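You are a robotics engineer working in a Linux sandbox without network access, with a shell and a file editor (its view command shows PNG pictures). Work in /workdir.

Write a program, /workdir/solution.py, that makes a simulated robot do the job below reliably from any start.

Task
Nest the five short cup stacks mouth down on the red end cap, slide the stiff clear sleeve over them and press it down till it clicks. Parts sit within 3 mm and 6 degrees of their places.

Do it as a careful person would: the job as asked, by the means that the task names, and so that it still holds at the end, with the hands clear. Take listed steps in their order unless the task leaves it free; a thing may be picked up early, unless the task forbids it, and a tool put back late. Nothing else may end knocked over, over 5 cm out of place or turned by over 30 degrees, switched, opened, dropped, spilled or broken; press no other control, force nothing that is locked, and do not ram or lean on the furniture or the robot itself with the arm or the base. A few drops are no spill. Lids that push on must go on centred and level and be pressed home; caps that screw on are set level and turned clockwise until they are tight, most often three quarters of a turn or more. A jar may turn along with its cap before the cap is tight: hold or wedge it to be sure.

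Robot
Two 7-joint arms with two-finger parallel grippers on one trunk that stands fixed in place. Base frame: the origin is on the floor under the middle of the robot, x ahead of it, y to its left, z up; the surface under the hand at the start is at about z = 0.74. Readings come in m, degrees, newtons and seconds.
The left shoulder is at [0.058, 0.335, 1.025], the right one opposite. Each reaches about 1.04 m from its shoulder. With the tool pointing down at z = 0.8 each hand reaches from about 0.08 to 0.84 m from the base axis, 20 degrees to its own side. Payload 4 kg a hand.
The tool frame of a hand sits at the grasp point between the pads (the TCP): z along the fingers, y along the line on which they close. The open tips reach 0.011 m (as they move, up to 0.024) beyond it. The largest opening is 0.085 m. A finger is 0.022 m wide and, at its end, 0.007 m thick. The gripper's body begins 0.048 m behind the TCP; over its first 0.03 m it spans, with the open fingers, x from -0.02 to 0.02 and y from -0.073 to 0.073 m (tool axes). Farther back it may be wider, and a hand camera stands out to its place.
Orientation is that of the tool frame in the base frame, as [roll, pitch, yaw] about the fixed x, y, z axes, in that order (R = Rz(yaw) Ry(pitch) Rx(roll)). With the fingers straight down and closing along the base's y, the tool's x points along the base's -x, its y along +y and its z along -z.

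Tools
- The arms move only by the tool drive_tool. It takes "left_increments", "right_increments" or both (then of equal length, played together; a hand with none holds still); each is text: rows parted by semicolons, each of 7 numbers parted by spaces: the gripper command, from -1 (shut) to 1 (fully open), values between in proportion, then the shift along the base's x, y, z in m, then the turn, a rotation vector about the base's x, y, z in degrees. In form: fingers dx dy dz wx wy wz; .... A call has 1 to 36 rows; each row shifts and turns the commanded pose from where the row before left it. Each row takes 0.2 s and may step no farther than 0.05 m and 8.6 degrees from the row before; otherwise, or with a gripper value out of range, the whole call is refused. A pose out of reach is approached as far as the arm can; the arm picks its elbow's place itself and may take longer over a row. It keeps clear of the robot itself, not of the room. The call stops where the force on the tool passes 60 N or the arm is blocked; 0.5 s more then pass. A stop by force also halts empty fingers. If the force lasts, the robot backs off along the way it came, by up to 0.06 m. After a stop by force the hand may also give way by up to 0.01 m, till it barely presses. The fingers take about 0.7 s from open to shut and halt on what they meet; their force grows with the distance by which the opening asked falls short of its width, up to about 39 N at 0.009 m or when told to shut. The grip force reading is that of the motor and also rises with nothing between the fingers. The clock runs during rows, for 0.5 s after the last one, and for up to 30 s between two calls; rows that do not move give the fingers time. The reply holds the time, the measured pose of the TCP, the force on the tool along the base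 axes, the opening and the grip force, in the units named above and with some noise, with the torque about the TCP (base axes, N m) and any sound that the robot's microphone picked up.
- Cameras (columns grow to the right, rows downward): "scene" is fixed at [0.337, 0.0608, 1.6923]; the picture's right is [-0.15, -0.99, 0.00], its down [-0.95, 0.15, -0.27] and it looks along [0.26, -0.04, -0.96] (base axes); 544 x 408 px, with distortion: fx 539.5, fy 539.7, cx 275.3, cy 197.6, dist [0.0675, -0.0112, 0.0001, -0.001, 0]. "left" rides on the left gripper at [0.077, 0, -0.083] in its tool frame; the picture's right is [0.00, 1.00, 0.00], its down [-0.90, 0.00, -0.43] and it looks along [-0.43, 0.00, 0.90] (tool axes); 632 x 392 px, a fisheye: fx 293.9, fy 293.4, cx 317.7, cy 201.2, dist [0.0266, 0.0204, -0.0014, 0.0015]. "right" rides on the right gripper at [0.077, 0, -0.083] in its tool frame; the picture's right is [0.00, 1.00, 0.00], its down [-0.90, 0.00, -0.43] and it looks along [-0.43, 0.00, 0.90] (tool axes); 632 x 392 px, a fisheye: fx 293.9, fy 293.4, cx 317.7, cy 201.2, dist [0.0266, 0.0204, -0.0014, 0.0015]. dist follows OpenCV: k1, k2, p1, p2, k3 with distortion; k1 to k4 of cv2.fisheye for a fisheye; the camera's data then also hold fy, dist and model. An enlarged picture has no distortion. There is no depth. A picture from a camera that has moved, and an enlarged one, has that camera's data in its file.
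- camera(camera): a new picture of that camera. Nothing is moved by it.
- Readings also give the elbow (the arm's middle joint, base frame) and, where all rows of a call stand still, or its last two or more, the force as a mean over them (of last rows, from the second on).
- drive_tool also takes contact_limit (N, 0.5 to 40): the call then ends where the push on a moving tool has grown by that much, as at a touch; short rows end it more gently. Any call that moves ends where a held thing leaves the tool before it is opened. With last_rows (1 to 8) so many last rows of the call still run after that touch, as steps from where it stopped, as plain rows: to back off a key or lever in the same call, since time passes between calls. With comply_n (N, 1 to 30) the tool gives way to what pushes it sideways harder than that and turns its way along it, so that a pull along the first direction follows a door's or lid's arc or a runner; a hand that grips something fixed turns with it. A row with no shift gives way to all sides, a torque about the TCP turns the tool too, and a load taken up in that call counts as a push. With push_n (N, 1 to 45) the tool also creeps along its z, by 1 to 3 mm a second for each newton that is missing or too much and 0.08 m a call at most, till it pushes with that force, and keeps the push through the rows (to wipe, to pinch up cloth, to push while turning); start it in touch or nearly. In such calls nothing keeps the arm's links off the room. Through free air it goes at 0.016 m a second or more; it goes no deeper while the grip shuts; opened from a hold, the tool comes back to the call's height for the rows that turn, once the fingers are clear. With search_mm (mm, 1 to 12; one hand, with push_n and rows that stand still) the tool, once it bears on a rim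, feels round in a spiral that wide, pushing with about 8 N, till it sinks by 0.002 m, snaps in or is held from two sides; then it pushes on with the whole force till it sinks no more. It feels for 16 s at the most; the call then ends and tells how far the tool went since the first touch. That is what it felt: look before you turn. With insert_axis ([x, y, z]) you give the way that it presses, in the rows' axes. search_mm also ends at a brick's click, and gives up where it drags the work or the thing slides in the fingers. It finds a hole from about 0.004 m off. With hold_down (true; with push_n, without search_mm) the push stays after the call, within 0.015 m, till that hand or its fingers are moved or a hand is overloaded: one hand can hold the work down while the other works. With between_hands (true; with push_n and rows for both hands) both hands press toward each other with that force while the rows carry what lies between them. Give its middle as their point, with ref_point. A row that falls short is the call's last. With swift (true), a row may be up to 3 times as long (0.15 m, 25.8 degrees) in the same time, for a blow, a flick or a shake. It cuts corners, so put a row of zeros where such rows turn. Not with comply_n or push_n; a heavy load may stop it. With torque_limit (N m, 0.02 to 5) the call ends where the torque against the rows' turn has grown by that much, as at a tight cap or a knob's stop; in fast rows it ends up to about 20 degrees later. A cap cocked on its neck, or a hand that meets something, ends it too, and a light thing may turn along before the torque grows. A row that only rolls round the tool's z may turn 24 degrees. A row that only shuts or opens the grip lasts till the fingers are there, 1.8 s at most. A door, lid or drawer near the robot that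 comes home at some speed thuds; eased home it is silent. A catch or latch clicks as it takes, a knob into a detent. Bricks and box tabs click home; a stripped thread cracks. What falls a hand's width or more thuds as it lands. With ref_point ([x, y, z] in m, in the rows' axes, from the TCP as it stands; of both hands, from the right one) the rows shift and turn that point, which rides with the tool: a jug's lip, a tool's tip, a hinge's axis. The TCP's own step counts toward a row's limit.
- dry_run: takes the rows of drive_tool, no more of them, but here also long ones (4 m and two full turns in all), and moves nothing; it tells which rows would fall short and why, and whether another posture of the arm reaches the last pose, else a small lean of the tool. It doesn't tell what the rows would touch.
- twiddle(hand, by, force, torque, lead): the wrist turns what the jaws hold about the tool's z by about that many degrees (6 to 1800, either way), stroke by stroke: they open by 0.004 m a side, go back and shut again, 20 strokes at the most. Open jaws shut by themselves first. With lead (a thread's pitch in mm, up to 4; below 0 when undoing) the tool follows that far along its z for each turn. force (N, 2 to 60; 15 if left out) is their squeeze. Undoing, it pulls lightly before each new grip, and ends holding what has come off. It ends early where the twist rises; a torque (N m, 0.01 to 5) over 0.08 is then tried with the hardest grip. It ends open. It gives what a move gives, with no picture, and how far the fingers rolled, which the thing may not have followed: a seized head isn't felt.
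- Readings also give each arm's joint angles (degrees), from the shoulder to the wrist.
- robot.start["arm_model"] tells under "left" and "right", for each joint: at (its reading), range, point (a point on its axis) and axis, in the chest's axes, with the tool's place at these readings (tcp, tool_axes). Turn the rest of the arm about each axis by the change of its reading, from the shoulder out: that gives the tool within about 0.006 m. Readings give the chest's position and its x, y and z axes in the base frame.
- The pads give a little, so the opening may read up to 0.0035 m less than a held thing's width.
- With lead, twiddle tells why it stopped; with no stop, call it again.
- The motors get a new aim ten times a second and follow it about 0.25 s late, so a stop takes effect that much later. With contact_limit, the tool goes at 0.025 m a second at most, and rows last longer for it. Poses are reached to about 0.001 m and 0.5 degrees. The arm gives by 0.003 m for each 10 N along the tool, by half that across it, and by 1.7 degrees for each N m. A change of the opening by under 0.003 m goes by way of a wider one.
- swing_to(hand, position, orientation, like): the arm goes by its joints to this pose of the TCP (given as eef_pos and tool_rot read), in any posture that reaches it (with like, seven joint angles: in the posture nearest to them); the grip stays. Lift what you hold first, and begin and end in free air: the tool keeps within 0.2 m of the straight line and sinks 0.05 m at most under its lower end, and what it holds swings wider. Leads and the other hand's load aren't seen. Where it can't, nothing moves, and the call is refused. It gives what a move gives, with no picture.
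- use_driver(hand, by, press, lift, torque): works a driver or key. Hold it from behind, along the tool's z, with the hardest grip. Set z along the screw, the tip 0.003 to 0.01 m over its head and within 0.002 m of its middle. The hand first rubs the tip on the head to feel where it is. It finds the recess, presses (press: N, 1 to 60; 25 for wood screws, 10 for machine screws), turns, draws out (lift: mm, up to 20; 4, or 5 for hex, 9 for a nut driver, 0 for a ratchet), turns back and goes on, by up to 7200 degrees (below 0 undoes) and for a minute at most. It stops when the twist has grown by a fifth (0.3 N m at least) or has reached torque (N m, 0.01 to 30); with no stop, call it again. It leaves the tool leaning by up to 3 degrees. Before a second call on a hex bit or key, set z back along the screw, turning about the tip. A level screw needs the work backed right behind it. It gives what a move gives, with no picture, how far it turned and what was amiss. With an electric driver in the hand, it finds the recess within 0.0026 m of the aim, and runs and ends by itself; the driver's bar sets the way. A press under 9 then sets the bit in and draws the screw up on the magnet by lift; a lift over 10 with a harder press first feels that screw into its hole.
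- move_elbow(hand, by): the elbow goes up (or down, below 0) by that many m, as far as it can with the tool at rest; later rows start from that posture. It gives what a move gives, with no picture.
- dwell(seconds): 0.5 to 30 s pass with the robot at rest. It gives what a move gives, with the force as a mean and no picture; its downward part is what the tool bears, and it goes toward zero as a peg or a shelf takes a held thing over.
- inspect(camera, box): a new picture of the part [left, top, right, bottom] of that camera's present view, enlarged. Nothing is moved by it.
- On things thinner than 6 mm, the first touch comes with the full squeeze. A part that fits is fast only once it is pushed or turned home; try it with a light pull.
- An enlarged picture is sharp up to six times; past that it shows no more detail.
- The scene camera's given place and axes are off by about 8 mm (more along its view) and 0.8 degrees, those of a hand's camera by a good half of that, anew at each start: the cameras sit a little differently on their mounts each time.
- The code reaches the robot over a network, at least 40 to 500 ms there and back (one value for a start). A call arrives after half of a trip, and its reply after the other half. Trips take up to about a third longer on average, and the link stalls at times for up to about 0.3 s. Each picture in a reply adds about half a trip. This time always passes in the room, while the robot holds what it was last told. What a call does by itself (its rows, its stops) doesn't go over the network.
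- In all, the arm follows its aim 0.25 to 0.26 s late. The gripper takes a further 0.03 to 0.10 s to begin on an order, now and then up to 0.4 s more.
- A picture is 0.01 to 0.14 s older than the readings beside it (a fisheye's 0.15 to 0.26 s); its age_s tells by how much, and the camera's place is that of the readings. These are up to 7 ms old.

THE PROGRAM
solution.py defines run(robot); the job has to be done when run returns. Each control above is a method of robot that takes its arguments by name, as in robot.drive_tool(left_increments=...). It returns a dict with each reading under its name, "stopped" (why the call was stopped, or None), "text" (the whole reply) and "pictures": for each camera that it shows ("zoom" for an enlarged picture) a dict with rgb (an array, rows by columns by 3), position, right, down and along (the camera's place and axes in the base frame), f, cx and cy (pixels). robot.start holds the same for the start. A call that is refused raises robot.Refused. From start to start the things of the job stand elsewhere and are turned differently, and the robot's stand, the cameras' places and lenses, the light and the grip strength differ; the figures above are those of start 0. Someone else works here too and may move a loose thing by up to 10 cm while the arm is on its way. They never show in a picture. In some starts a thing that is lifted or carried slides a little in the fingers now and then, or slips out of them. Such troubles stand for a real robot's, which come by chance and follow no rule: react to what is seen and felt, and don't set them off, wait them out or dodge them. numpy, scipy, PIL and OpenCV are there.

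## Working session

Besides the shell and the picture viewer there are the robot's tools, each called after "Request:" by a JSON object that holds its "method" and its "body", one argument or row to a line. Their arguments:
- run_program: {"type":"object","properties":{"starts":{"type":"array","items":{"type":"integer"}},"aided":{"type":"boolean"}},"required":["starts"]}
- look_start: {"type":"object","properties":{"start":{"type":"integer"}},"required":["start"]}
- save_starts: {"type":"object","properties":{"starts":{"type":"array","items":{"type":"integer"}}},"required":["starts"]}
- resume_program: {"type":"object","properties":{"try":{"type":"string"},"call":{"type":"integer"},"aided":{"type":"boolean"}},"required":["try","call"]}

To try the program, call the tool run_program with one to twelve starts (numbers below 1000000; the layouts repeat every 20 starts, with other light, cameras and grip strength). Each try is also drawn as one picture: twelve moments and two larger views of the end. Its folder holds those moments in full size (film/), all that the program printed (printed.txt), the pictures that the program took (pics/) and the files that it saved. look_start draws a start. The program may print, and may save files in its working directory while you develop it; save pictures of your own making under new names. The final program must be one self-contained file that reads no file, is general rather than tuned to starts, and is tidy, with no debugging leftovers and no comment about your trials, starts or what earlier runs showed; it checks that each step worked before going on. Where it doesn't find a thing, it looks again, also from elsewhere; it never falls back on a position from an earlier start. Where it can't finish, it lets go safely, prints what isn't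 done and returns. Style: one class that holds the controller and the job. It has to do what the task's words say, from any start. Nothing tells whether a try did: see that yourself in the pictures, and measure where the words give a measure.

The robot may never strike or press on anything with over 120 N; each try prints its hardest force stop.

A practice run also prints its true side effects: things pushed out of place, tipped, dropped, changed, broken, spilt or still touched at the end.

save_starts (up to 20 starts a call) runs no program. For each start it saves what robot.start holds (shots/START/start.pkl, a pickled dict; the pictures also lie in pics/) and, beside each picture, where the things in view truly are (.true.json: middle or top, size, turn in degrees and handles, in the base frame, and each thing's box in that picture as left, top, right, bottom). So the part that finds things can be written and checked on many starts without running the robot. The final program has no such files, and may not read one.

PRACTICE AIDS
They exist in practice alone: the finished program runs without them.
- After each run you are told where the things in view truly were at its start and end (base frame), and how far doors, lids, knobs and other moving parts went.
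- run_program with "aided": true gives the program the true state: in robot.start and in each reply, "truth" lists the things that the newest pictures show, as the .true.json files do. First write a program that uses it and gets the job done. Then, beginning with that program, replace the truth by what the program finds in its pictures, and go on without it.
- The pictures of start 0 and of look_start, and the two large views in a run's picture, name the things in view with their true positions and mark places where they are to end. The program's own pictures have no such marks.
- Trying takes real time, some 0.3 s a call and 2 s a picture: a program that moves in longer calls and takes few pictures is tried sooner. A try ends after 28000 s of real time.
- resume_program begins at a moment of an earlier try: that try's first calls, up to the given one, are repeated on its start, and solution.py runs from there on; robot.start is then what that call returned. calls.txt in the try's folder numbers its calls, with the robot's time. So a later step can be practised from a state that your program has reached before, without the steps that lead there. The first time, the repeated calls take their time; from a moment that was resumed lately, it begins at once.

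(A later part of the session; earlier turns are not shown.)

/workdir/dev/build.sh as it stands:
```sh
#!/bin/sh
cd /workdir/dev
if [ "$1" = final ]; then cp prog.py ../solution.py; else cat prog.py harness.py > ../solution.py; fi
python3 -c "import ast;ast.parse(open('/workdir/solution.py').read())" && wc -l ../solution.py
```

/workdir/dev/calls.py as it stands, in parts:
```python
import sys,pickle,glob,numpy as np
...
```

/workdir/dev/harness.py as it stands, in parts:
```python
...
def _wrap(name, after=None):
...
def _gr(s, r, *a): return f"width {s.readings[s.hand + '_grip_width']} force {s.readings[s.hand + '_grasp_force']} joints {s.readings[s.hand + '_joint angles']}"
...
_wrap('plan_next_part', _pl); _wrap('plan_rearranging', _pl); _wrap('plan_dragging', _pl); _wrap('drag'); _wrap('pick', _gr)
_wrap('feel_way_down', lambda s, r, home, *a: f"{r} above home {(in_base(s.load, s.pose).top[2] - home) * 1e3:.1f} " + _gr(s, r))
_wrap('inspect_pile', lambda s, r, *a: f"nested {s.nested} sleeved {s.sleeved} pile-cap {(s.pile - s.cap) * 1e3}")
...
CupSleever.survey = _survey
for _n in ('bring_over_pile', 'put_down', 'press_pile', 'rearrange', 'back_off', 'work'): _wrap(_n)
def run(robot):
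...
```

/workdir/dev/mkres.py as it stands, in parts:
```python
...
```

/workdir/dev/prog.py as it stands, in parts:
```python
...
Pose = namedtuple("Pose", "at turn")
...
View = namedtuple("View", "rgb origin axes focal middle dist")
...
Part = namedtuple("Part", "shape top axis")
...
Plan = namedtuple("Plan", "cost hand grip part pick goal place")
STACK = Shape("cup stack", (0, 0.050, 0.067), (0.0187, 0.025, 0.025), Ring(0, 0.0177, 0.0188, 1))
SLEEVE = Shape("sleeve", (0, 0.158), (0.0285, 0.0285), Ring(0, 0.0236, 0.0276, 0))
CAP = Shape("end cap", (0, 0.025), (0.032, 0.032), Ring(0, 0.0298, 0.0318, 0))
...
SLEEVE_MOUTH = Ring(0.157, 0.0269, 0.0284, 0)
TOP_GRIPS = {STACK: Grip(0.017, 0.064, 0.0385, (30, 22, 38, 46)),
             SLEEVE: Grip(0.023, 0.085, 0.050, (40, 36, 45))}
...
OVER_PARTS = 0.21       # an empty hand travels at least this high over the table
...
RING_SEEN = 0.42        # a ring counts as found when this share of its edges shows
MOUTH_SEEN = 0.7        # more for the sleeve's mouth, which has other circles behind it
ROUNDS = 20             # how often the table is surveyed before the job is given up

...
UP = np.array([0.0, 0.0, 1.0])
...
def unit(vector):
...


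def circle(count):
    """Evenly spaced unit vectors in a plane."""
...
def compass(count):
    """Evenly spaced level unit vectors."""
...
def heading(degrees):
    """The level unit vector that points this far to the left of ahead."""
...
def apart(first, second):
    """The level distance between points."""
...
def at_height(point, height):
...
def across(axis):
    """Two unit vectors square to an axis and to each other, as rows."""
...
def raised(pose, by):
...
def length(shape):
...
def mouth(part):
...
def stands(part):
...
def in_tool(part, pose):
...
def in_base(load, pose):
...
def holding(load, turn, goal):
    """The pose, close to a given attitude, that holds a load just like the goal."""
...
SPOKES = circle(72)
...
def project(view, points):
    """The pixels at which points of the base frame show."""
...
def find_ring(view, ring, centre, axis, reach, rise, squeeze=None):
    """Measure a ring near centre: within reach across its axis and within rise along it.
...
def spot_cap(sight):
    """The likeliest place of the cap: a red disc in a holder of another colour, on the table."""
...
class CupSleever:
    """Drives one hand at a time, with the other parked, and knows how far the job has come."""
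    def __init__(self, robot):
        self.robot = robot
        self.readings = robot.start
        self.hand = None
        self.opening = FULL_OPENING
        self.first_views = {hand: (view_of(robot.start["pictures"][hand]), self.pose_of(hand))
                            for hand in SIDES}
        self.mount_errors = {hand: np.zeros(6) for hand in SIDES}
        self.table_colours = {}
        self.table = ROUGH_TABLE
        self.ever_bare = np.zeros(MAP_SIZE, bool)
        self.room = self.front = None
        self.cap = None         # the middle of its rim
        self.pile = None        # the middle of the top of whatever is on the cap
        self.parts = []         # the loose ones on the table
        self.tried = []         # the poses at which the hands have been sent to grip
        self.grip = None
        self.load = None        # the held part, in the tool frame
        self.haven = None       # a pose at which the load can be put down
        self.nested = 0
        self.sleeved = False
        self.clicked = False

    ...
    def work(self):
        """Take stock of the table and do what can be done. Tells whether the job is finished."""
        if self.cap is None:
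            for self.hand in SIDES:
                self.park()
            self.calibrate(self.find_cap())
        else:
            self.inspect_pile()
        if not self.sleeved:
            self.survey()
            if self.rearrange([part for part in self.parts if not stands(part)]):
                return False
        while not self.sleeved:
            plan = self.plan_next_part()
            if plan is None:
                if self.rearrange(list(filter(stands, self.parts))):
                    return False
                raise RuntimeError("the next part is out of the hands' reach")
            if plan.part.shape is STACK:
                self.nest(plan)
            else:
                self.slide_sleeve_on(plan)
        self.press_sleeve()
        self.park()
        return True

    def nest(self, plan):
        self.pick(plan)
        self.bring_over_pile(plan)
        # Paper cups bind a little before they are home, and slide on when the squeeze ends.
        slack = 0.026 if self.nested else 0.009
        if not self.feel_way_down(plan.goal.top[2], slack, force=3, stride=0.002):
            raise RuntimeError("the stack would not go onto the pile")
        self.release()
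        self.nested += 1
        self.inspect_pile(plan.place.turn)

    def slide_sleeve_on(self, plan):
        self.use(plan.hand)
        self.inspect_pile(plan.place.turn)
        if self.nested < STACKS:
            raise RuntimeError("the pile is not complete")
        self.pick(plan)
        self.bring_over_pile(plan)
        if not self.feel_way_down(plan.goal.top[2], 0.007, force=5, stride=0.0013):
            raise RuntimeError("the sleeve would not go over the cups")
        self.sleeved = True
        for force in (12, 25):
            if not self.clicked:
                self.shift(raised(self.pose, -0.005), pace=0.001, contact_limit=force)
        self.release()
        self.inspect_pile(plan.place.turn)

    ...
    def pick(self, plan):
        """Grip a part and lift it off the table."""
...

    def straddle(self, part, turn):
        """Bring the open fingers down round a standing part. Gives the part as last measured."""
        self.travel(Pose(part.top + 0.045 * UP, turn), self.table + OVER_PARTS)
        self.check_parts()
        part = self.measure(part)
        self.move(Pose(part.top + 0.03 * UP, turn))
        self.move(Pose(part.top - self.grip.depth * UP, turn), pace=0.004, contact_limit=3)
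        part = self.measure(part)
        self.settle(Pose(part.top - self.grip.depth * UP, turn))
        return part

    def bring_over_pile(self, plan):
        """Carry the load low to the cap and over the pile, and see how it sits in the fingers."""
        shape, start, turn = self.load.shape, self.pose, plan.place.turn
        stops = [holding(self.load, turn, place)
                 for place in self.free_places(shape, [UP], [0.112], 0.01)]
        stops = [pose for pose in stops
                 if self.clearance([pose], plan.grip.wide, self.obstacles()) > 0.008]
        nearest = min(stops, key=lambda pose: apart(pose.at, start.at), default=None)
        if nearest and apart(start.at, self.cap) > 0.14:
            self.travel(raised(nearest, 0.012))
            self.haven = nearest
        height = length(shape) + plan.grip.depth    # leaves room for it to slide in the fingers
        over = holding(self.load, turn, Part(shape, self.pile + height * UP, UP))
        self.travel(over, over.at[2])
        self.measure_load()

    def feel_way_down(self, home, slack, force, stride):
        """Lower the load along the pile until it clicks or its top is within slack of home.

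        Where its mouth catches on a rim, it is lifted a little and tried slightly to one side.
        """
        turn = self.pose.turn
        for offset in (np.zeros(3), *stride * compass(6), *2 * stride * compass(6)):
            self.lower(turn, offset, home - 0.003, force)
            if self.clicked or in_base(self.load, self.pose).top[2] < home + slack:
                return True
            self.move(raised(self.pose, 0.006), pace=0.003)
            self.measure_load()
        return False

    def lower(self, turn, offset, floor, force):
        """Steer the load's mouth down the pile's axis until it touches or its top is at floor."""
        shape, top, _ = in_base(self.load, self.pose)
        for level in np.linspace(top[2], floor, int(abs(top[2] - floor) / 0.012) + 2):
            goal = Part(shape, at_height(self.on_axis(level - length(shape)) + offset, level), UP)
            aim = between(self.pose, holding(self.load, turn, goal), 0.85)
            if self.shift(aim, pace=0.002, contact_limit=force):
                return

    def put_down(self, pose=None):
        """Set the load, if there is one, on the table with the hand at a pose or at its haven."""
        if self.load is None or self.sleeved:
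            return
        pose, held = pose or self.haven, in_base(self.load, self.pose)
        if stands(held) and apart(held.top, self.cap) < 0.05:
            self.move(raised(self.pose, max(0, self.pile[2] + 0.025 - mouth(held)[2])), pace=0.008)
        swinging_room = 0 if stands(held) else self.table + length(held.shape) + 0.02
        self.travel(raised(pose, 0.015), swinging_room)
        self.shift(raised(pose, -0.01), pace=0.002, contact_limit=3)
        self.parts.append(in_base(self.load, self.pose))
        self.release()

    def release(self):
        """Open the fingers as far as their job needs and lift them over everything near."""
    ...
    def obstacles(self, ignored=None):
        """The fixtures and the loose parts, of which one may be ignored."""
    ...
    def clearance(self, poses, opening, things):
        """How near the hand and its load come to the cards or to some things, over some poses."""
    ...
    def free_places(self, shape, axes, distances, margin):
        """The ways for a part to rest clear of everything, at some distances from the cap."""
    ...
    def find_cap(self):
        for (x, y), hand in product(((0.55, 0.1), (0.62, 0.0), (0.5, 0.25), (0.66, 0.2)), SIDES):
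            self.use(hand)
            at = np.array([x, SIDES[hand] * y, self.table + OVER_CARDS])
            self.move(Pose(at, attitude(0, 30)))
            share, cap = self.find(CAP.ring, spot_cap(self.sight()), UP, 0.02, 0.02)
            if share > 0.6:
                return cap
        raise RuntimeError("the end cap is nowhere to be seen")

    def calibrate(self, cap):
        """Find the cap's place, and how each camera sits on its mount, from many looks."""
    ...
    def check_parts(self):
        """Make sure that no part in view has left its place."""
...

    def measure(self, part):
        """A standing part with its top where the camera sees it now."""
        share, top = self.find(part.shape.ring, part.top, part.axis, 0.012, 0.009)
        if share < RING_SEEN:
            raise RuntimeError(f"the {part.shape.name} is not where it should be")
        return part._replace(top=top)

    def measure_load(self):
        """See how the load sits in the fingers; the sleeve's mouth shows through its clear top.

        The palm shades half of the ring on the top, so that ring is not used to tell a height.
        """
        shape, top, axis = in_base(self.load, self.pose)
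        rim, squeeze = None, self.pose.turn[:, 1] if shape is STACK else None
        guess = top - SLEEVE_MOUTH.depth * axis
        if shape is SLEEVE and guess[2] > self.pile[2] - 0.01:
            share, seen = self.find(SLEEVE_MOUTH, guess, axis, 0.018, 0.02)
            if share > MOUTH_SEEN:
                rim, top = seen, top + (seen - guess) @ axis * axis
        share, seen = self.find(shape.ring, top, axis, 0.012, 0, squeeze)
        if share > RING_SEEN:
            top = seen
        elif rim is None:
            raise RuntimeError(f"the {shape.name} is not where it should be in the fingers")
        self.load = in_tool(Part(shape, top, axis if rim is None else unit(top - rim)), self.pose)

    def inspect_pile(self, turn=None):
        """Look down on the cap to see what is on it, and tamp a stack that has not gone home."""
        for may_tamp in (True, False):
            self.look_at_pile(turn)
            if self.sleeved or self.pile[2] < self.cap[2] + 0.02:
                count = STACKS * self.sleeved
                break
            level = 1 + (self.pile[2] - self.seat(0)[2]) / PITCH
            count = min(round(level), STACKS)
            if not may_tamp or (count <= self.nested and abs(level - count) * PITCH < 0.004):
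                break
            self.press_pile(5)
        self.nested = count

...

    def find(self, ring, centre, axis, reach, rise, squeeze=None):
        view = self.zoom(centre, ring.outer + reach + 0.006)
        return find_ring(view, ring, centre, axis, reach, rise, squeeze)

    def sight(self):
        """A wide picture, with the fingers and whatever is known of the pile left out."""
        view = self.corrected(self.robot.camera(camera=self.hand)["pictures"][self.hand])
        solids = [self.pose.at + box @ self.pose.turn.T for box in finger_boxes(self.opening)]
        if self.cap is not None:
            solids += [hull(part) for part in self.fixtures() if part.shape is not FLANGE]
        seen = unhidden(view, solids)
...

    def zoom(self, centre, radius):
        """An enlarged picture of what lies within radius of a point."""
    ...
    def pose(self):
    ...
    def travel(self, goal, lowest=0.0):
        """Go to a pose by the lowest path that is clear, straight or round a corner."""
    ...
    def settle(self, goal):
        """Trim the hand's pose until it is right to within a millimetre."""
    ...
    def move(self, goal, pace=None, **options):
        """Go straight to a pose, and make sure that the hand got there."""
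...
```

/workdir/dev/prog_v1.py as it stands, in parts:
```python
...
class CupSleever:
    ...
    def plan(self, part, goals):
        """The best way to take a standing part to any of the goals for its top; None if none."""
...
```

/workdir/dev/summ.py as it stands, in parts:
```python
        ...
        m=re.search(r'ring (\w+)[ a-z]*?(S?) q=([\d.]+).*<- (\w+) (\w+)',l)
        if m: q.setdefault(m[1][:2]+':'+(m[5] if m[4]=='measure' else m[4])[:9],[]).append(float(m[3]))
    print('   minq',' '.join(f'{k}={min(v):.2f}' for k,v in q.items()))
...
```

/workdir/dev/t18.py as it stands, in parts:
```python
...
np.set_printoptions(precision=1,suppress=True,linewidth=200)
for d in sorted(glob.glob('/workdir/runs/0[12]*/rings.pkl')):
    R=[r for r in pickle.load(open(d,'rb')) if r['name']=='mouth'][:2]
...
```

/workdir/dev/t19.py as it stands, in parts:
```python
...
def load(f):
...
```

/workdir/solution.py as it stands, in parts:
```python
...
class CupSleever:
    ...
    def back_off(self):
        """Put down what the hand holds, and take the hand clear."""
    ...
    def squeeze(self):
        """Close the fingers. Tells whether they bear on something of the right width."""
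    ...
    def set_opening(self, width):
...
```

```bash
cd /workdir/dev; python3 - <<'EOF'
import pickle,numpy as np
np.set_printoptions(precision=1,suppress=True,linewidth=200)
L=pickle.load(open('/workdir/runs/027_start333/log.pkl','rb')); R=pickle.load(open('/workdir/runs/027_start333/rings.pkl','rb'))
line=''
for r in R:
    o=L[r['n']][2]; T=o['truth']; s=[t for t in T if 'clear' in t['name']][0]; p=[t for t in T if 'five' in t['name'] and t['centre'][2]>0.86]
    if r['name']=='mouth': print(line); line=f"{r['n']} M{r['q']:.2f} "
    else:
        m=2*np.array(s['centre'])-r['m']
        line+=f"| q{r['q']:.2f} t{s['tilt']} m{np.round((m-p[0]['centre'])[:2]*1e3).astype(int) if p else ''}"
print(line)
EOF
```

```text
2 M0.81 | q0.58 t0 m[0 1]| q0.58 t0 m[4 0]| q0.53 t1 m[ 4 -1]| q0.60 t2 m[2 1]
25 M0.84 | q0.60 t2 m[-3 -2]| q0.63 t0 m[4 0]| q0.61 t0 m[4 0]| q0.62 t1 m[3 1]
47 M0.85 | q0.57 t1 m[-2 -4]| q0.62 t1 m[4 0]| q0.60 t2 m[4 1]| q0.64 t2 m[1 2]| q0.65 t3 m[-1  0]| q0.65 t1 m[1 2]| q0.65 t1 m[ 0 -1]| q0.64 t2 m[ 0 -1]
90 M0.87 | q0.61 t2 m[-5 -2]| q0.65 t1 m[3 0]| q0.65 t1 m[ 5 -1]| q0.62 t2 m[3 4]| q0.64 t2 m[ 1 -1]
118 M0.88 | q0.48 t1 m[-1 -1]| q0.38 t1 m[3 5]
128 M0.86 | q0.53 t1 m[-1  1]| q0.36 t0 m[2 4]
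138 M0.84 | q0.56 t1 m[-2  2]| q0.61 t0 m[0 4]| q0.61 t1 m[1 3]| q0.60 t2 m[0 5]| q0.60 t2 m[-1  4]| q0.62 t2 m[-3 -1]| q0.60 t2 m[-3 -1]| q0.61 t1 m[1 2]| q0.62 t3 m[1 1]| q0.60 t2 m[2 1]| q0.63 t2 m[-2  4]| q0.63 t3 m[-4 -1]| q0.61 t3 m[-4 -2]| q0.62 t2 m[ 0 -1]
207 M0.74 | q0.38 t2 m[-3 -2]| q0.43 t1 m[1 3]
220 M0.74 | q0.43 t1 m[-2  0]| q0.61 t0 m[-2  1]| q0.62 t1 m[-2  2]| q0.64 t1 m[0 0]| q0.53 t0 m[-3  3]| q0.65 t1 m[-2  2]| q0.60 t0 m[-3 -2]| q0.66 t0 m[-3 -2]
263 M0.72 | q0.41 t0 m[-1 -2]| q0.49 t0 m[-2  1]
276 M0.74 | q0.31 t0 m[-1 -2]| q0.36 t0 m[-1  0]
286 M0.74 | q0.34 t0 m[-2 -1]| q0.36 t0 m[-4  1]
296 M0.74 | q0.51 t0 m[-1 -1]| q0.43 t0 m[-2  0]| q0.43 t1 m[-3 -1]| q0.45 t0 m[-1  1]| q0.58 t1 m[-3  0]| q0.59 t1 m[-1  0]| q0.67 t0 m[-2 -2]| q0.60 t1 m[1 0]| q0.66 t0 m[-1  3]| q0.56 t1 m[-2  1]| q0.67 t0 m[-4  3]| q0.70 t0 m[-3 -1]| q0.67 t1 m[-1 -2]| q0.69 t0 m[ 0 -2]
366 M0.78 | q0.59 t0 m[2 0]
374 M0.76 | q0.39 t0 m[ 3 -1]
382 M0.76 | q0.57 t0 m[3 0]
390 M0.77 | q0.52 t0 m[4 0]| q0.46 t0 m[ 0 -3]| q0.65 t2 m[ 0 -3]
408 M0.59 | q0.65 t2 m[-3  2]| q0.71 t2 m[-2 -3]
421 M0.62 | q0.62 t2 m[-2  1]| q0.67 t2 m[-2 -2]
434 M0.61 | q0.64 t2 m[-2  2]| q0.54 t2 m[-2 -2]
447 M0.65 | q0.71 t1 m[-1  3]
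455 M0.62 | q0.67 t1 m[-1  2]
463 M0.66 | q0.67 t1 m[-2  3]
471 M0.66 | q0.67 t1 m[-1  3]
```

```bash
cd /workdir/dev; cat > t20.py <<'EOF'
import glob,pickle,time
from prog import *
np.set_printoptions(precision=1,suppress=True,linewidth=200)
for d in sorted(glob.glob('/workdir/runs/025*/rings.pkl'))+glob.glob('/workdir/runs/027*/rings.pkl'):
    A=pickle.load(open(d,'rb')); L=pickle.load(open(d.replace('rings','log'),'rb')); out=[]
    for i,r in enumerate(A):
        if r['name']!='mouth': continue
        prev=[a for a in A[:i] if a['name']=='five' and 'inspect_pile' in a['by']]
        g=prev[-1]['m'] if prev else np.array([0.6695,-0.1155,0.9015])
        o=L[r['n']][2]
        v=View(cv2.imdecode(o['pictures']['zoom']['rgb'],1),*r['view'][1:])
        q,m=find_ring(v,STACK.ring,g,UP,0.008,0)
        p=[t for t in o['truth'] if 'five' in t['name'] and t['centre'][2]>0.86][0]
        out.append(f"{q:.2f} d{(m-g)[:2]*1e3} e{(m-p['centre'])[:2]*1e3}")
    print(d[14:-10],*out)
EOF
python3 t20.py; cd ../runs; python3 - <<'EOF'
import glob,re
hs=[]
for f in sorted(glob.glob('0[12]*/trace.txt')):
    L=open(f).read().split('\n'); on=False
    for l in L:
        if 'feel_way_down' in l: on='nested 5' not in l; n=0; zs=[]
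        elif on and 'ring five   S' in l: n+=1
        elif on and '! None stopped' in l: zs.append(l.split('[')[2].split(']')[0].split(',')[2])
        elif on and ('above home' in l or 'EXC' in l):
            on=False
            if 'above home' in l: hs.append(float(re.search(r'above home ([-\d.]+)',l)[1]))
            if n: print(f[:-10],n,zs,l[10:60])
print(len(hs),sorted(hs)[-25:])
EOF
```

```text
025_start320 0.94 d[-0.1  0.5] e[-1.  -0.8]
025_start324 0.84 d[-0.1  0.6] e[-0.1 -0.6]
025_start325 0.81 d[-0.4  0.4] e[0.  1.6]
025_start326 0.88 d[0.  0.4] e[ 0.  -1.1]
025_start327 0.86 d[-0.1  0.9] e[0.6 0.2]
025_start328 0.87 d[-0.2  0.4] e[-0.2  0.5]
025_start329 0.92 d[-0.5 -0. ] e[-0.6 -0.1]
025_start330 0.84 d[0.1 0.4] e[0.4 0.8]
025_start331 0.87 d[-0.3  0.2] e[-0.4 -1.3]
025_start332 0.38 d[-2.3  0.4] e[-1.8 -0.7] 0.88 d[0.4 0.4] e[ 0.5 -0.1]
025_start333 0.89 d[0.5 0.5] e[ 0.2 -0.1]
025_start334 0.76 d[-0.4  0.3] e[-0.1 -0.6]
027_start333 0.86 d[1.5 1.1] e[ 0.  -0.4] 0.87 d[-0.6  0.7] e[-0.1 -0.8] 0.97 d[-0.3  1.2] e[ 0.2 -0.3] 0.86 d[1.7 0.4] e[ 0.2 -0.1] 0.83 d[-0.5 -0.9] e[-0.  -0.4] 0.83 d[-0.1 -0.7] e[ 0.4 -0.2] 0.83 d[ 0.1 -0.3] e[-0.4 -0.8] 0.77 d[-1.4  1.1] e[ 0.1 -0.4] 0.83 d[1.6 1.7] e[0.1 0.2] 0.82 d[1.3 1.7] e[-0.2 -0.8] 0.78 d[0.4 1.8] e[-0.1 -0.7] 0.81 d[1.2 1.9] e[-0.3 -0.6] 0.83 d[1.8 1.9] e[ 0.3 -0.6] 0.78 d[-2.1  0.2] e[ 0.4 -0.3] 0.78 d[-2.6 -0.5] e[-0.1 -1. ] 0.77 d[-2.8 -0.1] e[-0.3 -0.6] 0.77 d[-2.6 -0.3] e[-0.1 -0.8] 0.81 d[-2.1 -1.9] e[-0.6 -1.4] 0.79 d[-1.1 -1.9] e[-0.6 -0.4] 0.79 d[-1.6 -2.1] e[-0.1 -0.6] 0.80 d[-2.1 -2. ] e[-0.6 -0.5] 0.76 d[-1.1 -1.5] e[0.4 0. ] 0.79 d[-1.4 -2.1] e[ 0.1 -0.6] 0.83 d[-1.3 -1.9] e[ 0.2 -0.4]
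014_start200 2 [' 0.8129', ' 0.8095', ' 0.805'] ]    True above home 4.7 width 0.0409 force 9.0 jo
209 [7.4, 7.4, 7.7, 7.7, 7.8, 7.8, 7.8, 7.8, 7.9, 8.0, 8.0, 8.8, 9.4, 10.2, 10.9, 11.0, 11.9, 22.9, 23.1, 23.3, 23.4, 24.0, 24.3, 24.5, 25.0]
```

```bash
cd /workdir/dev; cat > t21.py <<'EOF'
import glob,pickle,time
from prog import *
np.set_printoptions(precision=1,suppress=True,linewidth=200)
ims=[]
for d in sorted(glob.glob('/workdir/runs/0[12]*/rings.pkl')):
    A=pickle.load(open(d,'rb')); out=[]
    I=[i for i,r in enumerate(A) if r['name']=='mouth']
    if not I or '026' in d: continue
    L=pickle.load(open(d.replace('rings','log'),'rb'))
    for i in I[:14]:
        r=A[i+1]
        if r['name']!='clear' or (r['q']>0.52 and '332' not in d): continue
        o=L[r['n']][2]
        if 'zoom' not in (o.get('pictures') or {}): continue
        v=View(cv2.imdecode(o['pictures']['zoom']['rgb'],1),*r['view'][1:])
        q,m=find_ring(v,SLEEVE.ring,r['centre'],r['axis'],0.012,0.004)
        out.append(f"| M{A[i]['q']:.2f} {r['q']:.2f}->{q:.2f} {(m-r['m'])*1e3}")
        if '332' in d:
            for a in A[i:i+2]:
                v=View(cv2.imdecode(L[a['n']][2]['pictures']['zoom']['rgb'],1),*a['view'][1:]); im=v.rgb[...,::-1].copy()
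                for p in project(v,a['m']+SPOKES@across(a['axis'])*0.0276): cv2.circle(im,tuple(p.astype(int)),1,(0,255,255),-1)
                ims.append(cv2.resize(im,(400,400)))
    if out: print(d[14:-10],*out)
cv2.imwrite('a.png',np.hstack(ims))
EOF
python3 t21.py
```

```text
014_start204 | M0.97 0.49->0.54 [ 0.5  0.6 -2.9]
014_start205 | M0.88 0.35->0.36 [-1.1  0.3  3.5]
014_start210 | M0.90 0.50->0.71 [ 0.3  0.2 -1.3]
021_start5 | M0.44 0.31->0.40 [-0.6 -0.8  3.6] | M0.51 0.26->0.38 [-1.3  1.  -2.4] | M0.51 0.17->0.35 [-1.6 -4.6 -2.9] | M0.50 0.30->0.45 [ 1.1  3.  -4.5] | M0.46 0.30->0.48 [ 3.  -1.  -3.7] | M0.54 0.40->0.45 [-0.1 -0.9 -1.8] | M0.52 0.29->0.35 [ 2.6 -1.5 -3.7] | M0.55 0.24->0.29 [ 2.2 -1.4 -1. ] | M0.59 0.28->0.31 [ 2.2 -1.3 -0.9] | M0.55 0.22->0.26 [ 1.2 -1.7 -2.9] | M0.62 0.17->0.30 [ 1.1 -1.1 -3. ] | M0.65 0.12->0.24 [-2.  -4.  -3.2] | M0.58 0.27->0.22 [ 16.6 -12.7   2.7] | M0.58 0.24->0.28 [-0.2  0.4  0.5]
025_start325 | M0.80 0.51->0.61 [ 0.2  0.2 -0.9]
025_start332 | M0.65 0.29->0.31 [ 0.7 -0.8 -3.5] | M0.93 0.56->0.53 [ 0.7  0.2 -2. ]
027_start333 | M0.88 0.48->0.60 [ 0.4  0.1 -0.9] | M0.74 0.38->0.64 [ 0.3  0.3 -1.1] | M0.74 0.43->0.63 [ 0.1  0.2 -0.9] | M0.72 0.41->0.54 [ 1.1  0.3 -3.5] | M0.74 0.31->0.53 [-0.7  0.3 -1.2] | M0.74 0.34->0.53 [-0.4  0.5 -1.4] | M0.74 0.51->0.60 [ 0.1  0.2 -0.7]
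```

View /workdir/dev/a.png

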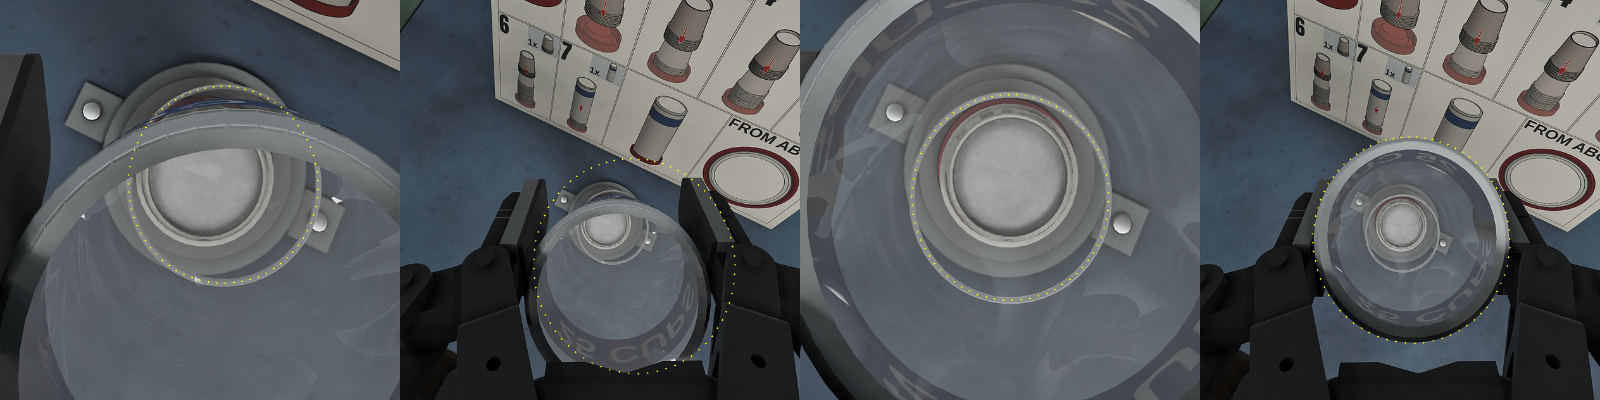

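```bash
cd /workdir/dev; cp prog.py prog_v7.py; python3 - <<'EOF'
s=open('prog.py').read()
def rep(a,b,n=1):
    global s
    assert s.count(a)==n,(a,s.count(a))
    s=s.replace(a,b)
def cut(a,b,new):
    global s
    i=s.index(a); j=s.index(b,i); s=s[:i]+new+s[j:]
rep('''MOUTH_SEEN = 0.7        # more for the sleeve's mouth, which has other circles behind it
''','')
cut("    def nest(self, plan):","    def slide_sleeve_on",'''    def nest(self, plan):
        self.pick(plan)
        self.carry_to_cap(plan)
        # Paper cups bind a little before they are home, and slide on when the squeeze ends.
        self.fit(plan, slack=0.033 if self.nested else 0.009, force=3)
        self.release()
        self.nested += 1
        self.inspect_pile(plan.place.turn)

''')
rep('''        self.bring_over_pile(plan)
        if not self.feel_way_down(plan.goal.top[2], 0.007, force=5, stride=0.0013):
            raise RuntimeError("the sleeve would not go over the cups")
''','''        self.carry_to_cap(plan)
        self.fit(plan, slack=0.007, force=4)
''')
cut("    def straddle(self","    def lower(self",'''    def straddle(self, part, turn):
        """Bring the open fingers down round a standing part. Gives the part as last measured."""
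        shape, top, axis = part
        self.travel(Pose(top + 0.045 * UP, turn), self.table + OVER_PARTS)
        self.check_parts()
        top = self.locate(shape.name, shape.ring, top, axis, 0.012, 0.009)
        self.move(Pose(top + 0.03 * UP, turn))
        self.move(Pose(top - self.grip.depth * UP, turn), pace=0.004, contact_limit=3)
        top = self.locate(shape.name, shape.ring, top, axis, 0.012, 0.009)
        self.settle(Pose(top - self.grip.depth * UP, turn))
        return Part(shape, top, axis)

    def carry_to_cap(self, plan):
        """Carry the load low over the table to a free place beside the cap."""
        stops = [holding(self.load, plan.place.turn, place)
                 for place in self.free_places(self.load.shape, [UP], [0.112], 0.01)]
        stops = [pose for pose in stops
                 if self.clearance([pose], plan.grip.wide, self.obstacles()) > 0.008]
        if stops and apart(self.pose.at, self.cap) > 0.14:
            nearest = min(stops, key=lambda pose: apart(pose.at, self.pose.at))
            self.travel(raised(nearest, 0.012))
            self.haven = nearest

    def fit(self, plan, slack, force):
        """Lower the load along the pile until it clicks or its top is within slack of home.

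        Where its mouth catches on a rim, it is lifted clear, measured anew and tried again.
        """
        shape, home, turn = self.load.shape, plan.goal.top[2], plan.place.turn
        height = length(shape) + plan.grip.depth    # leaves room for it to slide in the fingers
        for offset in (*np.zeros((2, 3)), *0.0015 * compass(6)):
            over = holding(self.load, turn, Part(shape, self.pile + height * UP, UP))
            self.travel(over, over.at[2])
            self.measure_load()
            self.lower(turn, offset, home - 0.003, force)
            if self.clicked or in_base(self.load, self.pose).top[2] < home + slack:
                return
            self.lift_off_pile()
        raise RuntimeError(f"the {shape.name} would not go down the pile")

    def lift_off_pile(self):
        """If the load is over the cap, draw it straight up until its mouth is clear of the pile."""
        held = in_base(self.load, self.pose)
        short = self.pile[2] + self.grip.depth - mouth(held)[2]
        if stands(held) and apart(held.top, self.cap) < 0.05 and short > 0:
            self.move(raised(self.pose, short), pace=0.006)

''')
rep('''        if stands(held) and apart(held.top, self.cap) < 0.05:
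            self.move(raised(self.pose, max(0, self.pile[2] + 0.025 - mouth(held)[2])), pace=0.008)
''','''        self.lift_off_pile()
''')
cut("    def measure(self, part):","    def inspect_pile(self",'''    def measure_load(self):
        """See how the load, held over the pile, sits in the fingers.

        The sleeve's mouth and the pile, which may have been nudged, show through its clear top.
        The palm shades half of the ring on a top, so that ring is not trusted to tell a height.
        """
        shape, top, axis = in_base(self.load, self.pose)
        if shape is STACK:
            top = self.locate("held stack", shape.ring, top, axis, 0.012, 0, self.pose.turn[:, 1])
        else:
            guess = top - SLEEVE_MOUTH.depth * axis
            rim = self.locate("sleeve's mouth", SLEEVE_MOUTH, guess, axis, 0.018, 0.02)
            top = top + (rim - guess) @ axis * axis
            axis = unit(self.locate("sleeve's top", shape.ring, top, axis, 0.012, 0.004) - rim)
            top = rim + SLEEVE_MOUTH.depth * axis
            self.pile = self.locate("pile", STACK.ring, self.pile, UP, 0.008, 0)
        self.load = in_tool(Part(shape, top, axis), self.pose)

''')
cut("    def find(self, ring","    def sight(self",'''    def locate(self, name, ring, centre, axis, reach, rise, squeeze=None):
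        """The middle of a ring that has to be near centre."""
        view = self.zoom(centre, ring.outer + reach + 0.006)
        share, middle = find_ring(view, ring, centre, axis, reach, rise, squeeze)
        if share < RING_SEEN:
            raise RuntimeError(f"the {name} is not where it should be")
        return middle

''')
rep('''            share, cap = self.find(CAP.ring, spot_cap(self.sight()), UP, 0.02, 0.02)
''','''            guess = spot_cap(self.sight())
            share, cap = find_ring(self.zoom(guess, 0.058), CAP.ring, guess, UP, 0.02, 0.02)
''')
open('prog.py','w').write(s)
h=open('harness.py').read()
h=h.replace('''_wrap('feel_way_down', lambda s, r, home, *a: f"{r} above home {(in_base(s.load, s.pose).top[2] - home) * 1e3:.1f} " + _gr(s, r))''','''_wrap('fit', lambda s, r, plan, *a: f"above home {(in_base(s.load, s.pose).top[2] - plan.goal.top[2]) * 1e3:.1f} " + _gr(s, r))''').replace("'bring_over_pile'","'carry_to_cap'")
open('harness.py','w').write(h)
t=open('summ.py').read().replace("m[4]=='measure'","m[4]=='locate'"); open('summ.py','w').write(t)
EOF
awk 'length>100{print FILENAME":"FNR": "length": "$0}' prog.py; grep -n 'self.find(\|self.measure(' prog.py
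cat > exp_catch.py <<'EOF'

def _exp(self):
    self.hand = 'right'; self.calibrate(self.find_cap()); self.pile = self.cap + np.array(PILE) / 1e3
    self.grip = TOP_GRIPS[SLEEVE]; self.opening = self.grip.tight
    self.load = in_tool(Part(SLEEVE, self.pose.at + 0.024 * UP, UP), self.pose); turn = self.pose.turn
    goal = Part(SLEEVE, at_height(self.cap, 0.842 + 0.158), UP); plan = Plan(0, 'right', self.grip, None, None, goal, self.pose)
    res = []; lo = CupSleever.lower; st = {}
    def lower(turn, offset, floor, force):
        st['n'] += 1; return lo(self, turn, offset + (st['err'] if st['n'] == 1 else 0), floor, force)
    self.lower = lower
    for k in range(14):
        st.update(n=0, err=0.0035 * heading(20 + 77 * k))
        try: self.fit(plan, 0.004, 4)
        except RuntimeError as e: st['n'] = str(e)
        res.append(st['n']); self.lift_off_pile()
    print(res)
CupSleever.run = _exp
PILE = (-0.2, -0.5, 137.3)
EOF
./build.sh; python3 mkres.py 025_start333 5 3; cat exp_catch.py >> ../solution.py
```

```text
1407 ../solution.py
```

Request:
{"method": "resume_program", "body": {
  "try": "025_start333",
  "call": 196,
  "aided": true
}}

```text
start 333: the program ran to its end; ended at 1116 s after 392 calls; force stops 0; side effects: tube sleeve is still touched; picture: runs/028_start333/film.png
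truly, at the start (base frame, m): five-cup stack middle [0.518, 0.038, 0.773], turned -22.0 degrees; five-cup stack middle [0.654, 0.191, 0.773], turned -160.0 degrees; five-cup stack middle [0.652, 0.023, 0.773], turned 133.0 degrees; five-cup stack middle [0.691, 0.106, 0.773], turned 17.0 degrees; five-cup stack middle [0.583, -0.182, 0.773], turned -56.0 degrees; stiff clear sleeve middle [0.675, -0.349, 0.819], turned 38.0 degrees; red sleeve end cap middle [0.67, -0.115, 0.756], turned -90.0 degrees; blue hose plug middle [0.495, -0.657, 0.748], turned -180.0 degrees; red hose plug middle [0.415, -0.662, 0.748], turned -180.0 degrees; yellow hose plug middle [0.335, -0.652, 0.748], turned -180.0 degrees; sleeving leaflet middle [0.85, -0.104, 0.873], turned -90.0 degrees; red scrap tray middle [0.385, 0.39, 0.751], turned -90.0 degrees
truly, at the end (base frame, m): five-cup stack middle [0.669, -0.114, 0.827], turned -21.0 degrees; five-cup stack middle [0.669, -0.114, 0.869], turned 174.0 degrees; five-cup stack middle [0.669, -0.115, 0.806], turned 121.0 degrees; five-cup stack middle [0.669, -0.114, 0.848], turned 16.0 degrees; five-cup stack middle [0.669, -0.115, 0.785], turned -52.0 degrees; stiff clear sleeve middle [0.669, -0.114, 1.002], turned 59.0 degrees; brass cone nut middle [0.385, 0.51, 0.861], turned -90.0 degrees; nylon pilot cone middle [0.385, 0.51, 0.835], turned -90.0 degrees; new curling die middle [0.385, 0.51, 0.81], turned -90.0 degrees; sleeving leaflet middle [0.85, -0.104, 0.873], turned -90.0 degrees; red sleeve end cap middle [0.67, -0.115, 0.756], turned -90.0 degrees; red scrap tray middle [0.385, 0.39, 0.751], turned -90.0 degrees; curling punch leaflet middle [0.653, 0.55, 0.873], turned -90.0 degrees; worn curling die middle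 [0.385, 0.615, 0.748], turned -78.0 degrees
[2, 2, 2, 2, 2, 2, 2, 2, 2, 2, 2, 2, 2, 2]
```

```bash
cd /workdir/dev; cat > exp_hang.py <<'EOF'

def _exp(self):
    self.hand = 'right'; self.calibrate(self.find_cap()); self.pile = self.cap + np.array(PILE) / 1e3
    self.grip = TOP_GRIPS[SLEEVE]; self.opening = self.grip.tight
    self.load = in_tool(Part(SLEEVE, self.pose.at + 0.024 * UP, UP), self.pose); turn = self.pose.turn
    for k, off in enumerate((0.003, 0.006, 0.004, 0.008, 0.005, 0.01, 0.007, 0.012, 0.015, 0.02)):
        over = Part(SLEEVE, self.pile + 0.181 * UP, UP)
        self.move(holding(self.load, turn, over), pace=0.006); self.measure_load()
        self.move(holding(self.load, turn, over._replace(top=over.top + off * heading(30 + 100 * k))), pace=0.006)
        self.load = None; self.set_opening(0.085); heard = self.readings.get('heard'); self.robot.dwell(seconds=2)
        o = self.robot.camera(camera='right'); t = [t for t in o['truth'] if 'clear' in t['name']][0]
        print(off, t['centre'], t['tilt'], heard, self.clicked)
        if self.clicked or apart(t['centre'], self.cap) > 0.03: return
        guess = at_height(t['centre'], t['centre'][2] + 0.079)
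        q, top = find_ring(self.zoom(guess, 0.06), SLEEVE.ring, guess, UP, 0.025, 0.01); print('   ', round(q, 2), (top - self.cap) * 1e3)
        self.move(Pose(top + 0.03 * UP, turn), pace=0.01); self.move(Pose(top - 0.023 * UP, turn), pace=0.006)
        self.squeeze(); self.load = in_tool(Part(SLEEVE, top, UP), self.pose); self.lift_off_pile()
CupSleever.run = _exp
PILE = (-0.2, -0.5, 137.3)
EOF
./build.sh; python3 mkres.py 025_start333 5 3; cat exp_hang.py >> ../solution.py
```

```text
1407 ../solution.py
```

Request:
{"method": "resume_program", "body": {
  "try": "025_start333",
  "call": 196,
  "aided": true
}}

```text
start 333: the program ran to its end; ended at 515 s after 76 calls; force stops 0; side effects: none; picture: runs/029_start333/film.png
truly, at the start (base frame, m): five-cup stack middle [0.518, 0.038, 0.773], turned -22.0 degrees; five-cup stack middle [0.654, 0.191, 0.773], turned -160.0 degrees; five-cup stack middle [0.652, 0.023, 0.773], turned 133.0 degrees; five-cup stack middle [0.691, 0.106, 0.773], turned 17.0 degrees; five-cup stack middle [0.583, -0.182, 0.773], turned -56.0 degrees; stiff clear sleeve middle [0.675, -0.349, 0.819], turned 38.0 degrees; red sleeve end cap middle [0.67, -0.115, 0.756], turned -90.0 degrees; blue hose plug middle [0.495, -0.657, 0.748], turned -180.0 degrees; red hose plug middle [0.415, -0.662, 0.748], turned -180.0 degrees; yellow hose plug middle [0.335, -0.652, 0.748], turned -180.0 degrees; sleeving leaflet middle [0.85, -0.104, 0.873], turned -90.0 degrees; red scrap tray middle [0.385, 0.39, 0.751], turned -90.0 degrees
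truly, at the end (base frame, m): five-cup stack middle [0.521, -0.116, 0.766], turned -82.0 degrees; five-cup stack middle [0.474, -0.116, 0.769], turned -125.0 degrees; five-cup stack middle [0.546, -0.116, 0.765], turned 91.0 degrees; five-cup stack middle [0.496, -0.116, 0.768], turned 85.0 degrees; five-cup stack middle [0.572, -0.116, 0.765], turned -91.0 degrees; stiff clear sleeve middle [0.402, -0.101, 0.76], turned 83.0 degrees; brass cone nut middle [0.385, 0.51, 0.861], turned -90.0 degrees; nylon pilot cone middle [0.385, 0.51, 0.835], turned -90.0 degrees; new curling die middle [0.385, 0.51, 0.81], turned -90.0 degrees; sleeving leaflet middle [0.85, -0.104, 0.873], turned -90.0 degrees; red sleeve end cap middle [0.67, -0.114, 0.756], turned -92.0 degrees; red scrap tray middle [0.385, 0.39, 0.751], turned -90.0 degrees; curling punch leaflet middle [0.653, 0.55, 0.873], turned -90.0 degrees; worn curling die middle [0.385, 0.615, 0.748], turned -78.0 degrees
0.003 [0.67, -0.114, 0.832] 0 None False
    0.99 [  0.1   0.5 146.1]
0.006 [0.67, -0.115, 0.832] 0 None False
    0.98 [  0.3  -0.  146.2]
0.004 [0.671, -0.114, 0.832] 0 None False
    0.97 [  0.7   0.3 146.3]
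0.008 [0.67, -0.115, 0.832] 0 thud False
    0.99 [  0.4  -0.3 146.1]
0.005 [0.67, -0.115, 0.832] 0 None False
    1.0 [  0.  -0. 146.]
0.01 [0.402, -0.101, 0.76] 99 None False
```

```bash
cd /workdir/dev; python3 - <<'EOF'
import cv2
im=cv2.imread('/workdir/runs/029_start333/film.png'); print(im.shape); cv2.imwrite('a.png',im[600:])
EOF
cat > exp_hang.py <<'EOF'

_run = CupSleever.run
def _exp(self):
    self.hand = 'right'; self.calibrate(self.find_cap()); self.pile = self.cap + np.array(PILE) / 1e3
    self.grip = TOP_GRIPS[SLEEVE]; self.opening = self.grip.tight
    self.load = in_tool(Part(SLEEVE, self.pose.at + 0.024 * UP, UP), self.pose); turn = self.pose.turn
    over = Part(SLEEVE, self.pile + 0.181 * UP, UP)
    self.move(holding(self.load, turn, over), pace=0.006); self.measure_load()
    self.move(holding(self.load, turn, over._replace(top=over.top + OFF * heading(WAY))), pace=0.006)
    self.load = None; self.set_opening(0.085); self.robot.dwell(seconds=2)
    o = self.robot.camera(camera='right'); print([(t['centre'], t['tilt']) for t in o['truth'] if 'clear' in t['name'] or 'five' in t['name']])
    self.back_off(); _run(self)
CupSleever.run = _exp
PILE = (-0.2, -0.5, 137.3)
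EOF
./build.sh; python3 mkres.py 025_start333 5 14; cat exp_hang.py >> ../solution.py; echo 'OFF, WAY = 0.018, -110' >> ../solution.py
```

```text
(1000, 1280, 3)
1407 ../solution.py
```

View /workdir/dev/a.png

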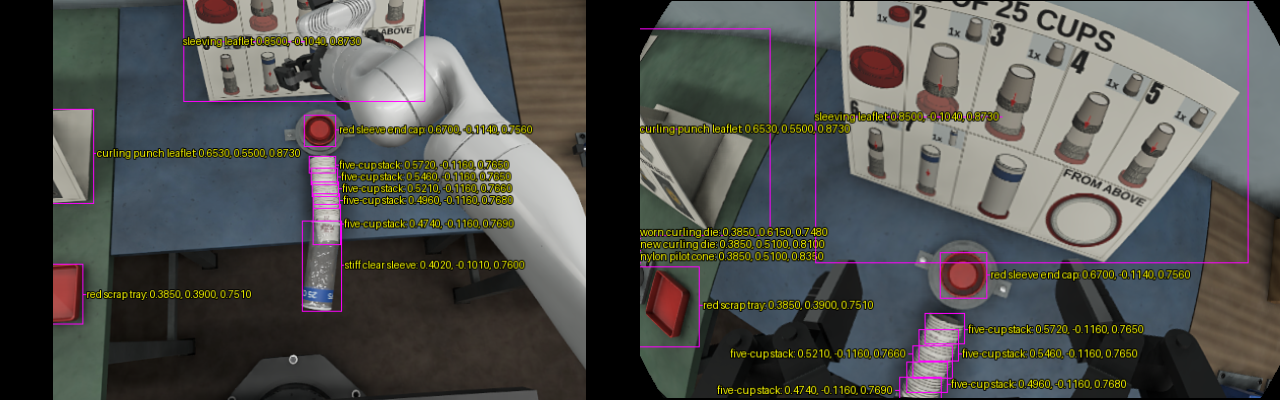

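Request:
{"method": "resume_program", "body": {
  "try": "025_start333",
  "call": 196,
  "aided": true
}}

```text
start 333: the program ran to its end; ended at 547 s after 88 calls; force stops 0; side effects: none; picture: runs/030_start333/film.png
truly, at the start (base frame, m): five-cup stack middle [0.518, 0.038, 0.773], turned -22.0 degrees; five-cup stack middle [0.654, 0.191, 0.773], turned -160.0 degrees; five-cup stack middle [0.652, 0.023, 0.773], turned 133.0 degrees; five-cup stack middle [0.691, 0.106, 0.773], turned 17.0 degrees; five-cup stack middle [0.583, -0.182, 0.773], turned -56.0 degrees; stiff clear sleeve middle [0.675, -0.349, 0.819], turned 38.0 degrees; red sleeve end cap middle [0.67, -0.115, 0.756], turned -90.0 degrees; blue hose plug middle [0.495, -0.657, 0.748], turned -180.0 degrees; red hose plug middle [0.415, -0.662, 0.748], turned -180.0 degrees; yellow hose plug middle [0.335, -0.652, 0.748], turned -180.0 degrees; sleeving leaflet middle [0.85, -0.104, 0.873], turned -90.0 degrees; red scrap tray middle [0.385, 0.39, 0.751], turned -90.0 degrees
truly, at the end (base frame, m): five-cup stack middle [0.669, -0.115, 0.827], turned -23.0 degrees; five-cup stack middle [0.669, -0.115, 0.869], turned 173.0 degrees; five-cup stack middle [0.67, -0.115, 0.806], turned 120.0 degrees; five-cup stack middle [0.669, -0.115, 0.848], turned 15.0 degrees; five-cup stack middle [0.669, -0.115, 0.785], turned -53.0 degrees; stiff clear sleeve middle [0.67, -0.115, 0.832], turned 77.0 degrees; brass cone nut middle [0.385, 0.51, 0.861], turned -90.0 degrees; nylon pilot cone middle [0.385, 0.51, 0.835], turned -90.0 degrees; new curling die middle [0.385, 0.51, 0.81], turned -90.0 degrees; red scrap tray middle [0.385, 0.39, 0.751],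 turned -90.0 degrees; curling punch leaflet middle [0.653, 0.55, 0.873], turned -90.0 degrees; worn curling die middle [0.385, 0.615, 0.748], turned -78.0 degrees; red hose plug middle [0.415, -0.662, 0.748], turned -180.0 degrees; blue hose plug middle [0.495, -0.657, 0.748], turned -180.0 degrees; yellow hose plug middle [0.335, -0.652, 0.748], turned -180.0 degrees
[([0.67, -0.115, 0.827], 0), ([0.67, -0.116, 0.87], 3), ([0.67, -0.115, 0.806], 0), ([0.67, -0.115, 0.848], 1), ([0.67, -0.115, 0.785], 0), ([0.657, -0.148, 0.943], 28)]
Setback: input and output rank must be > 0.
Setback: input and output rank must be > 0.
Setback: input and output rank must be > 0.
Setback: input and output rank must be > 0.
Setback: input and output rank must be > 0.
Setback: input and output rank must be > 0.
Setback: input and output rank must be > 0.
Setback: input and output rank must be > 0.
Setback: input and output rank must be > 0.
Setback: input and output rank must be > 0.
Setback: input and output rank must be > 0.
Setback: input and output rank must be > 0.
Setback: input and output rank must be > 0.
Setback: input and output rank must be > 0.
Not done: the sleeve is over the nested stacks, but it has not clicked.
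```

```bash
cd /workdir/dev; head -24 ../runs/030_start333/trace.txt | cut -c1-170; python3 calls.py '030*' 1 22 | cut -c1-220
```

```text
[  0   0.0]  cap [ 669.9 -115.1  764.1] [-4.3  1.9  6.7] [2. 0. 5.] [ 3.5  2.3 -2.5] [-0. -2.  1.]
[  1 370.8] measure_load right nested 5
[  2 370.8]    ring mouth    q=0.74 d=[ 0.8 -0.1 -2.6]  <- measure_load g
[  3 370.8]    ring clear    q=0.65 d=[ 1.2 -0.3 -0.9] err [-0.1 -1.1 -1. ] tilt 0 <- measure_load g
[  4 370.8]    ring five     q=0.88 d=[1.2 1.3 0. ] err [-0.1 -0.3 -1.6] tilt 0 <- measure_load g
[  4 370.8]    axis [ 0.1 -0.1 57.3]
[  8 380.0] back_off right nested 5
[  8 380.0] put_down right nested 5
[ 12 388.9] work right nested 5
[ 12 388.9] inspect_pile right nested 5
[ 14 393.1]    ring clear    q=0.98 d=[-0.1  0.1 -6.5] err [-0.2 -0.  -0.4] tilt 0 <- inspect_pile g
[ 14 393.1]    nested 5 sleeved True pile-cap [ -0.1   0.1 146.5]
[ 14 393.1] press_pile right nested 5
[ 14 393.1]    EXC RuntimeError('input and output rank must be > 0')
[ 14 393.1] back_off right nested 5
[ 14 393.1] put_down right nested 5
[ 17 401.0] work right nested 5
[ 17 401.0] inspect_pile right nested 5
[ 19 405.0]    ring clear    q=0.99 d=[-0.2  0.1 -6.7] err [-0.3  0.  -0.6] tilt 0 <- inspect_pile g
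[ 19 405.0]    nested 5 sleeved True pile-cap [ -0.2   0.1 146.3]
[ 19 405.0] press_pile right nested 5
[ 19 405.0]    EXC RuntimeError('input and output rank must be > 0')
[ 19 405.0] back_off right nested 5
[ 19 405.0] put_down right nested 5
1 r 2 [ 1 -2 -3] [0 0 0] -> [0.6697, -0.1148, 1.0584] [-180  -40   20] [  6  23 -18  89  15  29 -11] w 0.0565 27.2   
2 inspect []
3 inspect []
4 inspect []
5 r 5 [ -7 -17   3] [0 0 0] -> [0.6633, -0.1343, 1.0613] [-180  -40   20] [  3  22 -20  91  13  29  -8] w 0.0565 26.7   
6 r 4 [0 0 0] [0 0 0] -> [0.6633, -0.1342, 1.0612] [-180  -40   20] [  3  22 -20  91  13  29  -8] w 0.0855 0.0   
7 dwell [('five', [0.67, -0.116, 0.87], 3), ('five', [0.67, -0.115, 0.848], 1), ('stif', [0.657, -0.148, 0.943], 28)]
8 camera [('five', [0.67, -0.116, 0.87], 3), ('five', [0.67, -0.115, 0.848], 1), ('stif', [0.657, -0.148, 0.943], 28)]
9 r 4 [0 0 0] [0 0 0] -> [0.6633, -0.1342, 1.0612] [-180  -40   20] [  3  22 -20  91  13  29  -8] w 0.0855 0.0   
10 r 4 [ 0  0 20] [0 0 0] -> [0.662, -0.1335, 1.0821] [-180  -40   20] [  2  21 -21  89  12  32  -7] w 0.0855 0.0   
11 r 2 [ 0  0 30] [0 0 0] -> [0.6625, -0.1326, 1.1108] [-180  -40   20] [  2  20 -22  85  11  37  -6] w 0.0855 0.0   
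12 r 12 [-233 -337  -42] [ -7  36 -19] -> [0.4325, -0.4729, 1.0694] [-180   -3    0] [-30  10  -9  91   1  76  20] w 0.0855 0.1   
13 r 13 [237 358 -97] [  6 -32  20] -> [0.6674, -0.1154, 0.9724] [180 -36  20] [ 11  29 -13  95  18  22 -15] w 0.0855 0.0   
14 inspect []
15 r 4 [ 0  0 20] [0 0 0] -> [0.6686, -0.1139, 0.992] [180 -36  20] [ 10  28 -14  92  17  25 -14] w 0.0855 0.0   
16 r 2 [ 0  0 30] [0 0 0] -> [0.6685, -0.1144, 1.0231] [180 -36  20] [  9  26 -16  89  16  30 -12] w 0.0855 0.1   
17 r 12 [-238 -356   46] [ -5  33 -19] -> [0.4287, -0.4694, 1.0674] [180  -3   0] [-28  10  -8  92   0  76  20] w 0.0855 0.0   
18 r 12 [241 354 -95] [  6 -33  19] -> [0.6681, -0.1151, 0.9722] [180 -36  20] [ 11  29 -12  94  16  22 -13] w 0.0855 0.0   
19 inspect []
20 r 4 [ 0  0 20] [0 0 0] -> [0.6708, -0.1146, 0.9929] [180 -36  20] [ 10  28 -14  92  16  26 -12] w 0.0855 0.0   
21 r 2 [ 0  0 30] [0 0 0] -> [0.6715, -0.1141, 1.0235] [180 -36  20] [  9  26 -15  88  14  31 -11] w 0.0855 0.0   
22 r 12 [-241 -356   46] [ -6  32 -19] -> [0.4313, -0.4704, 1.068] [-180   -3    0] [-28  10  -7  91   0  76  21] w 0.0855 0.2   
```

```bash
cd /workdir/dev; ./build.sh
```

```text
1407 ../solution.py
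```

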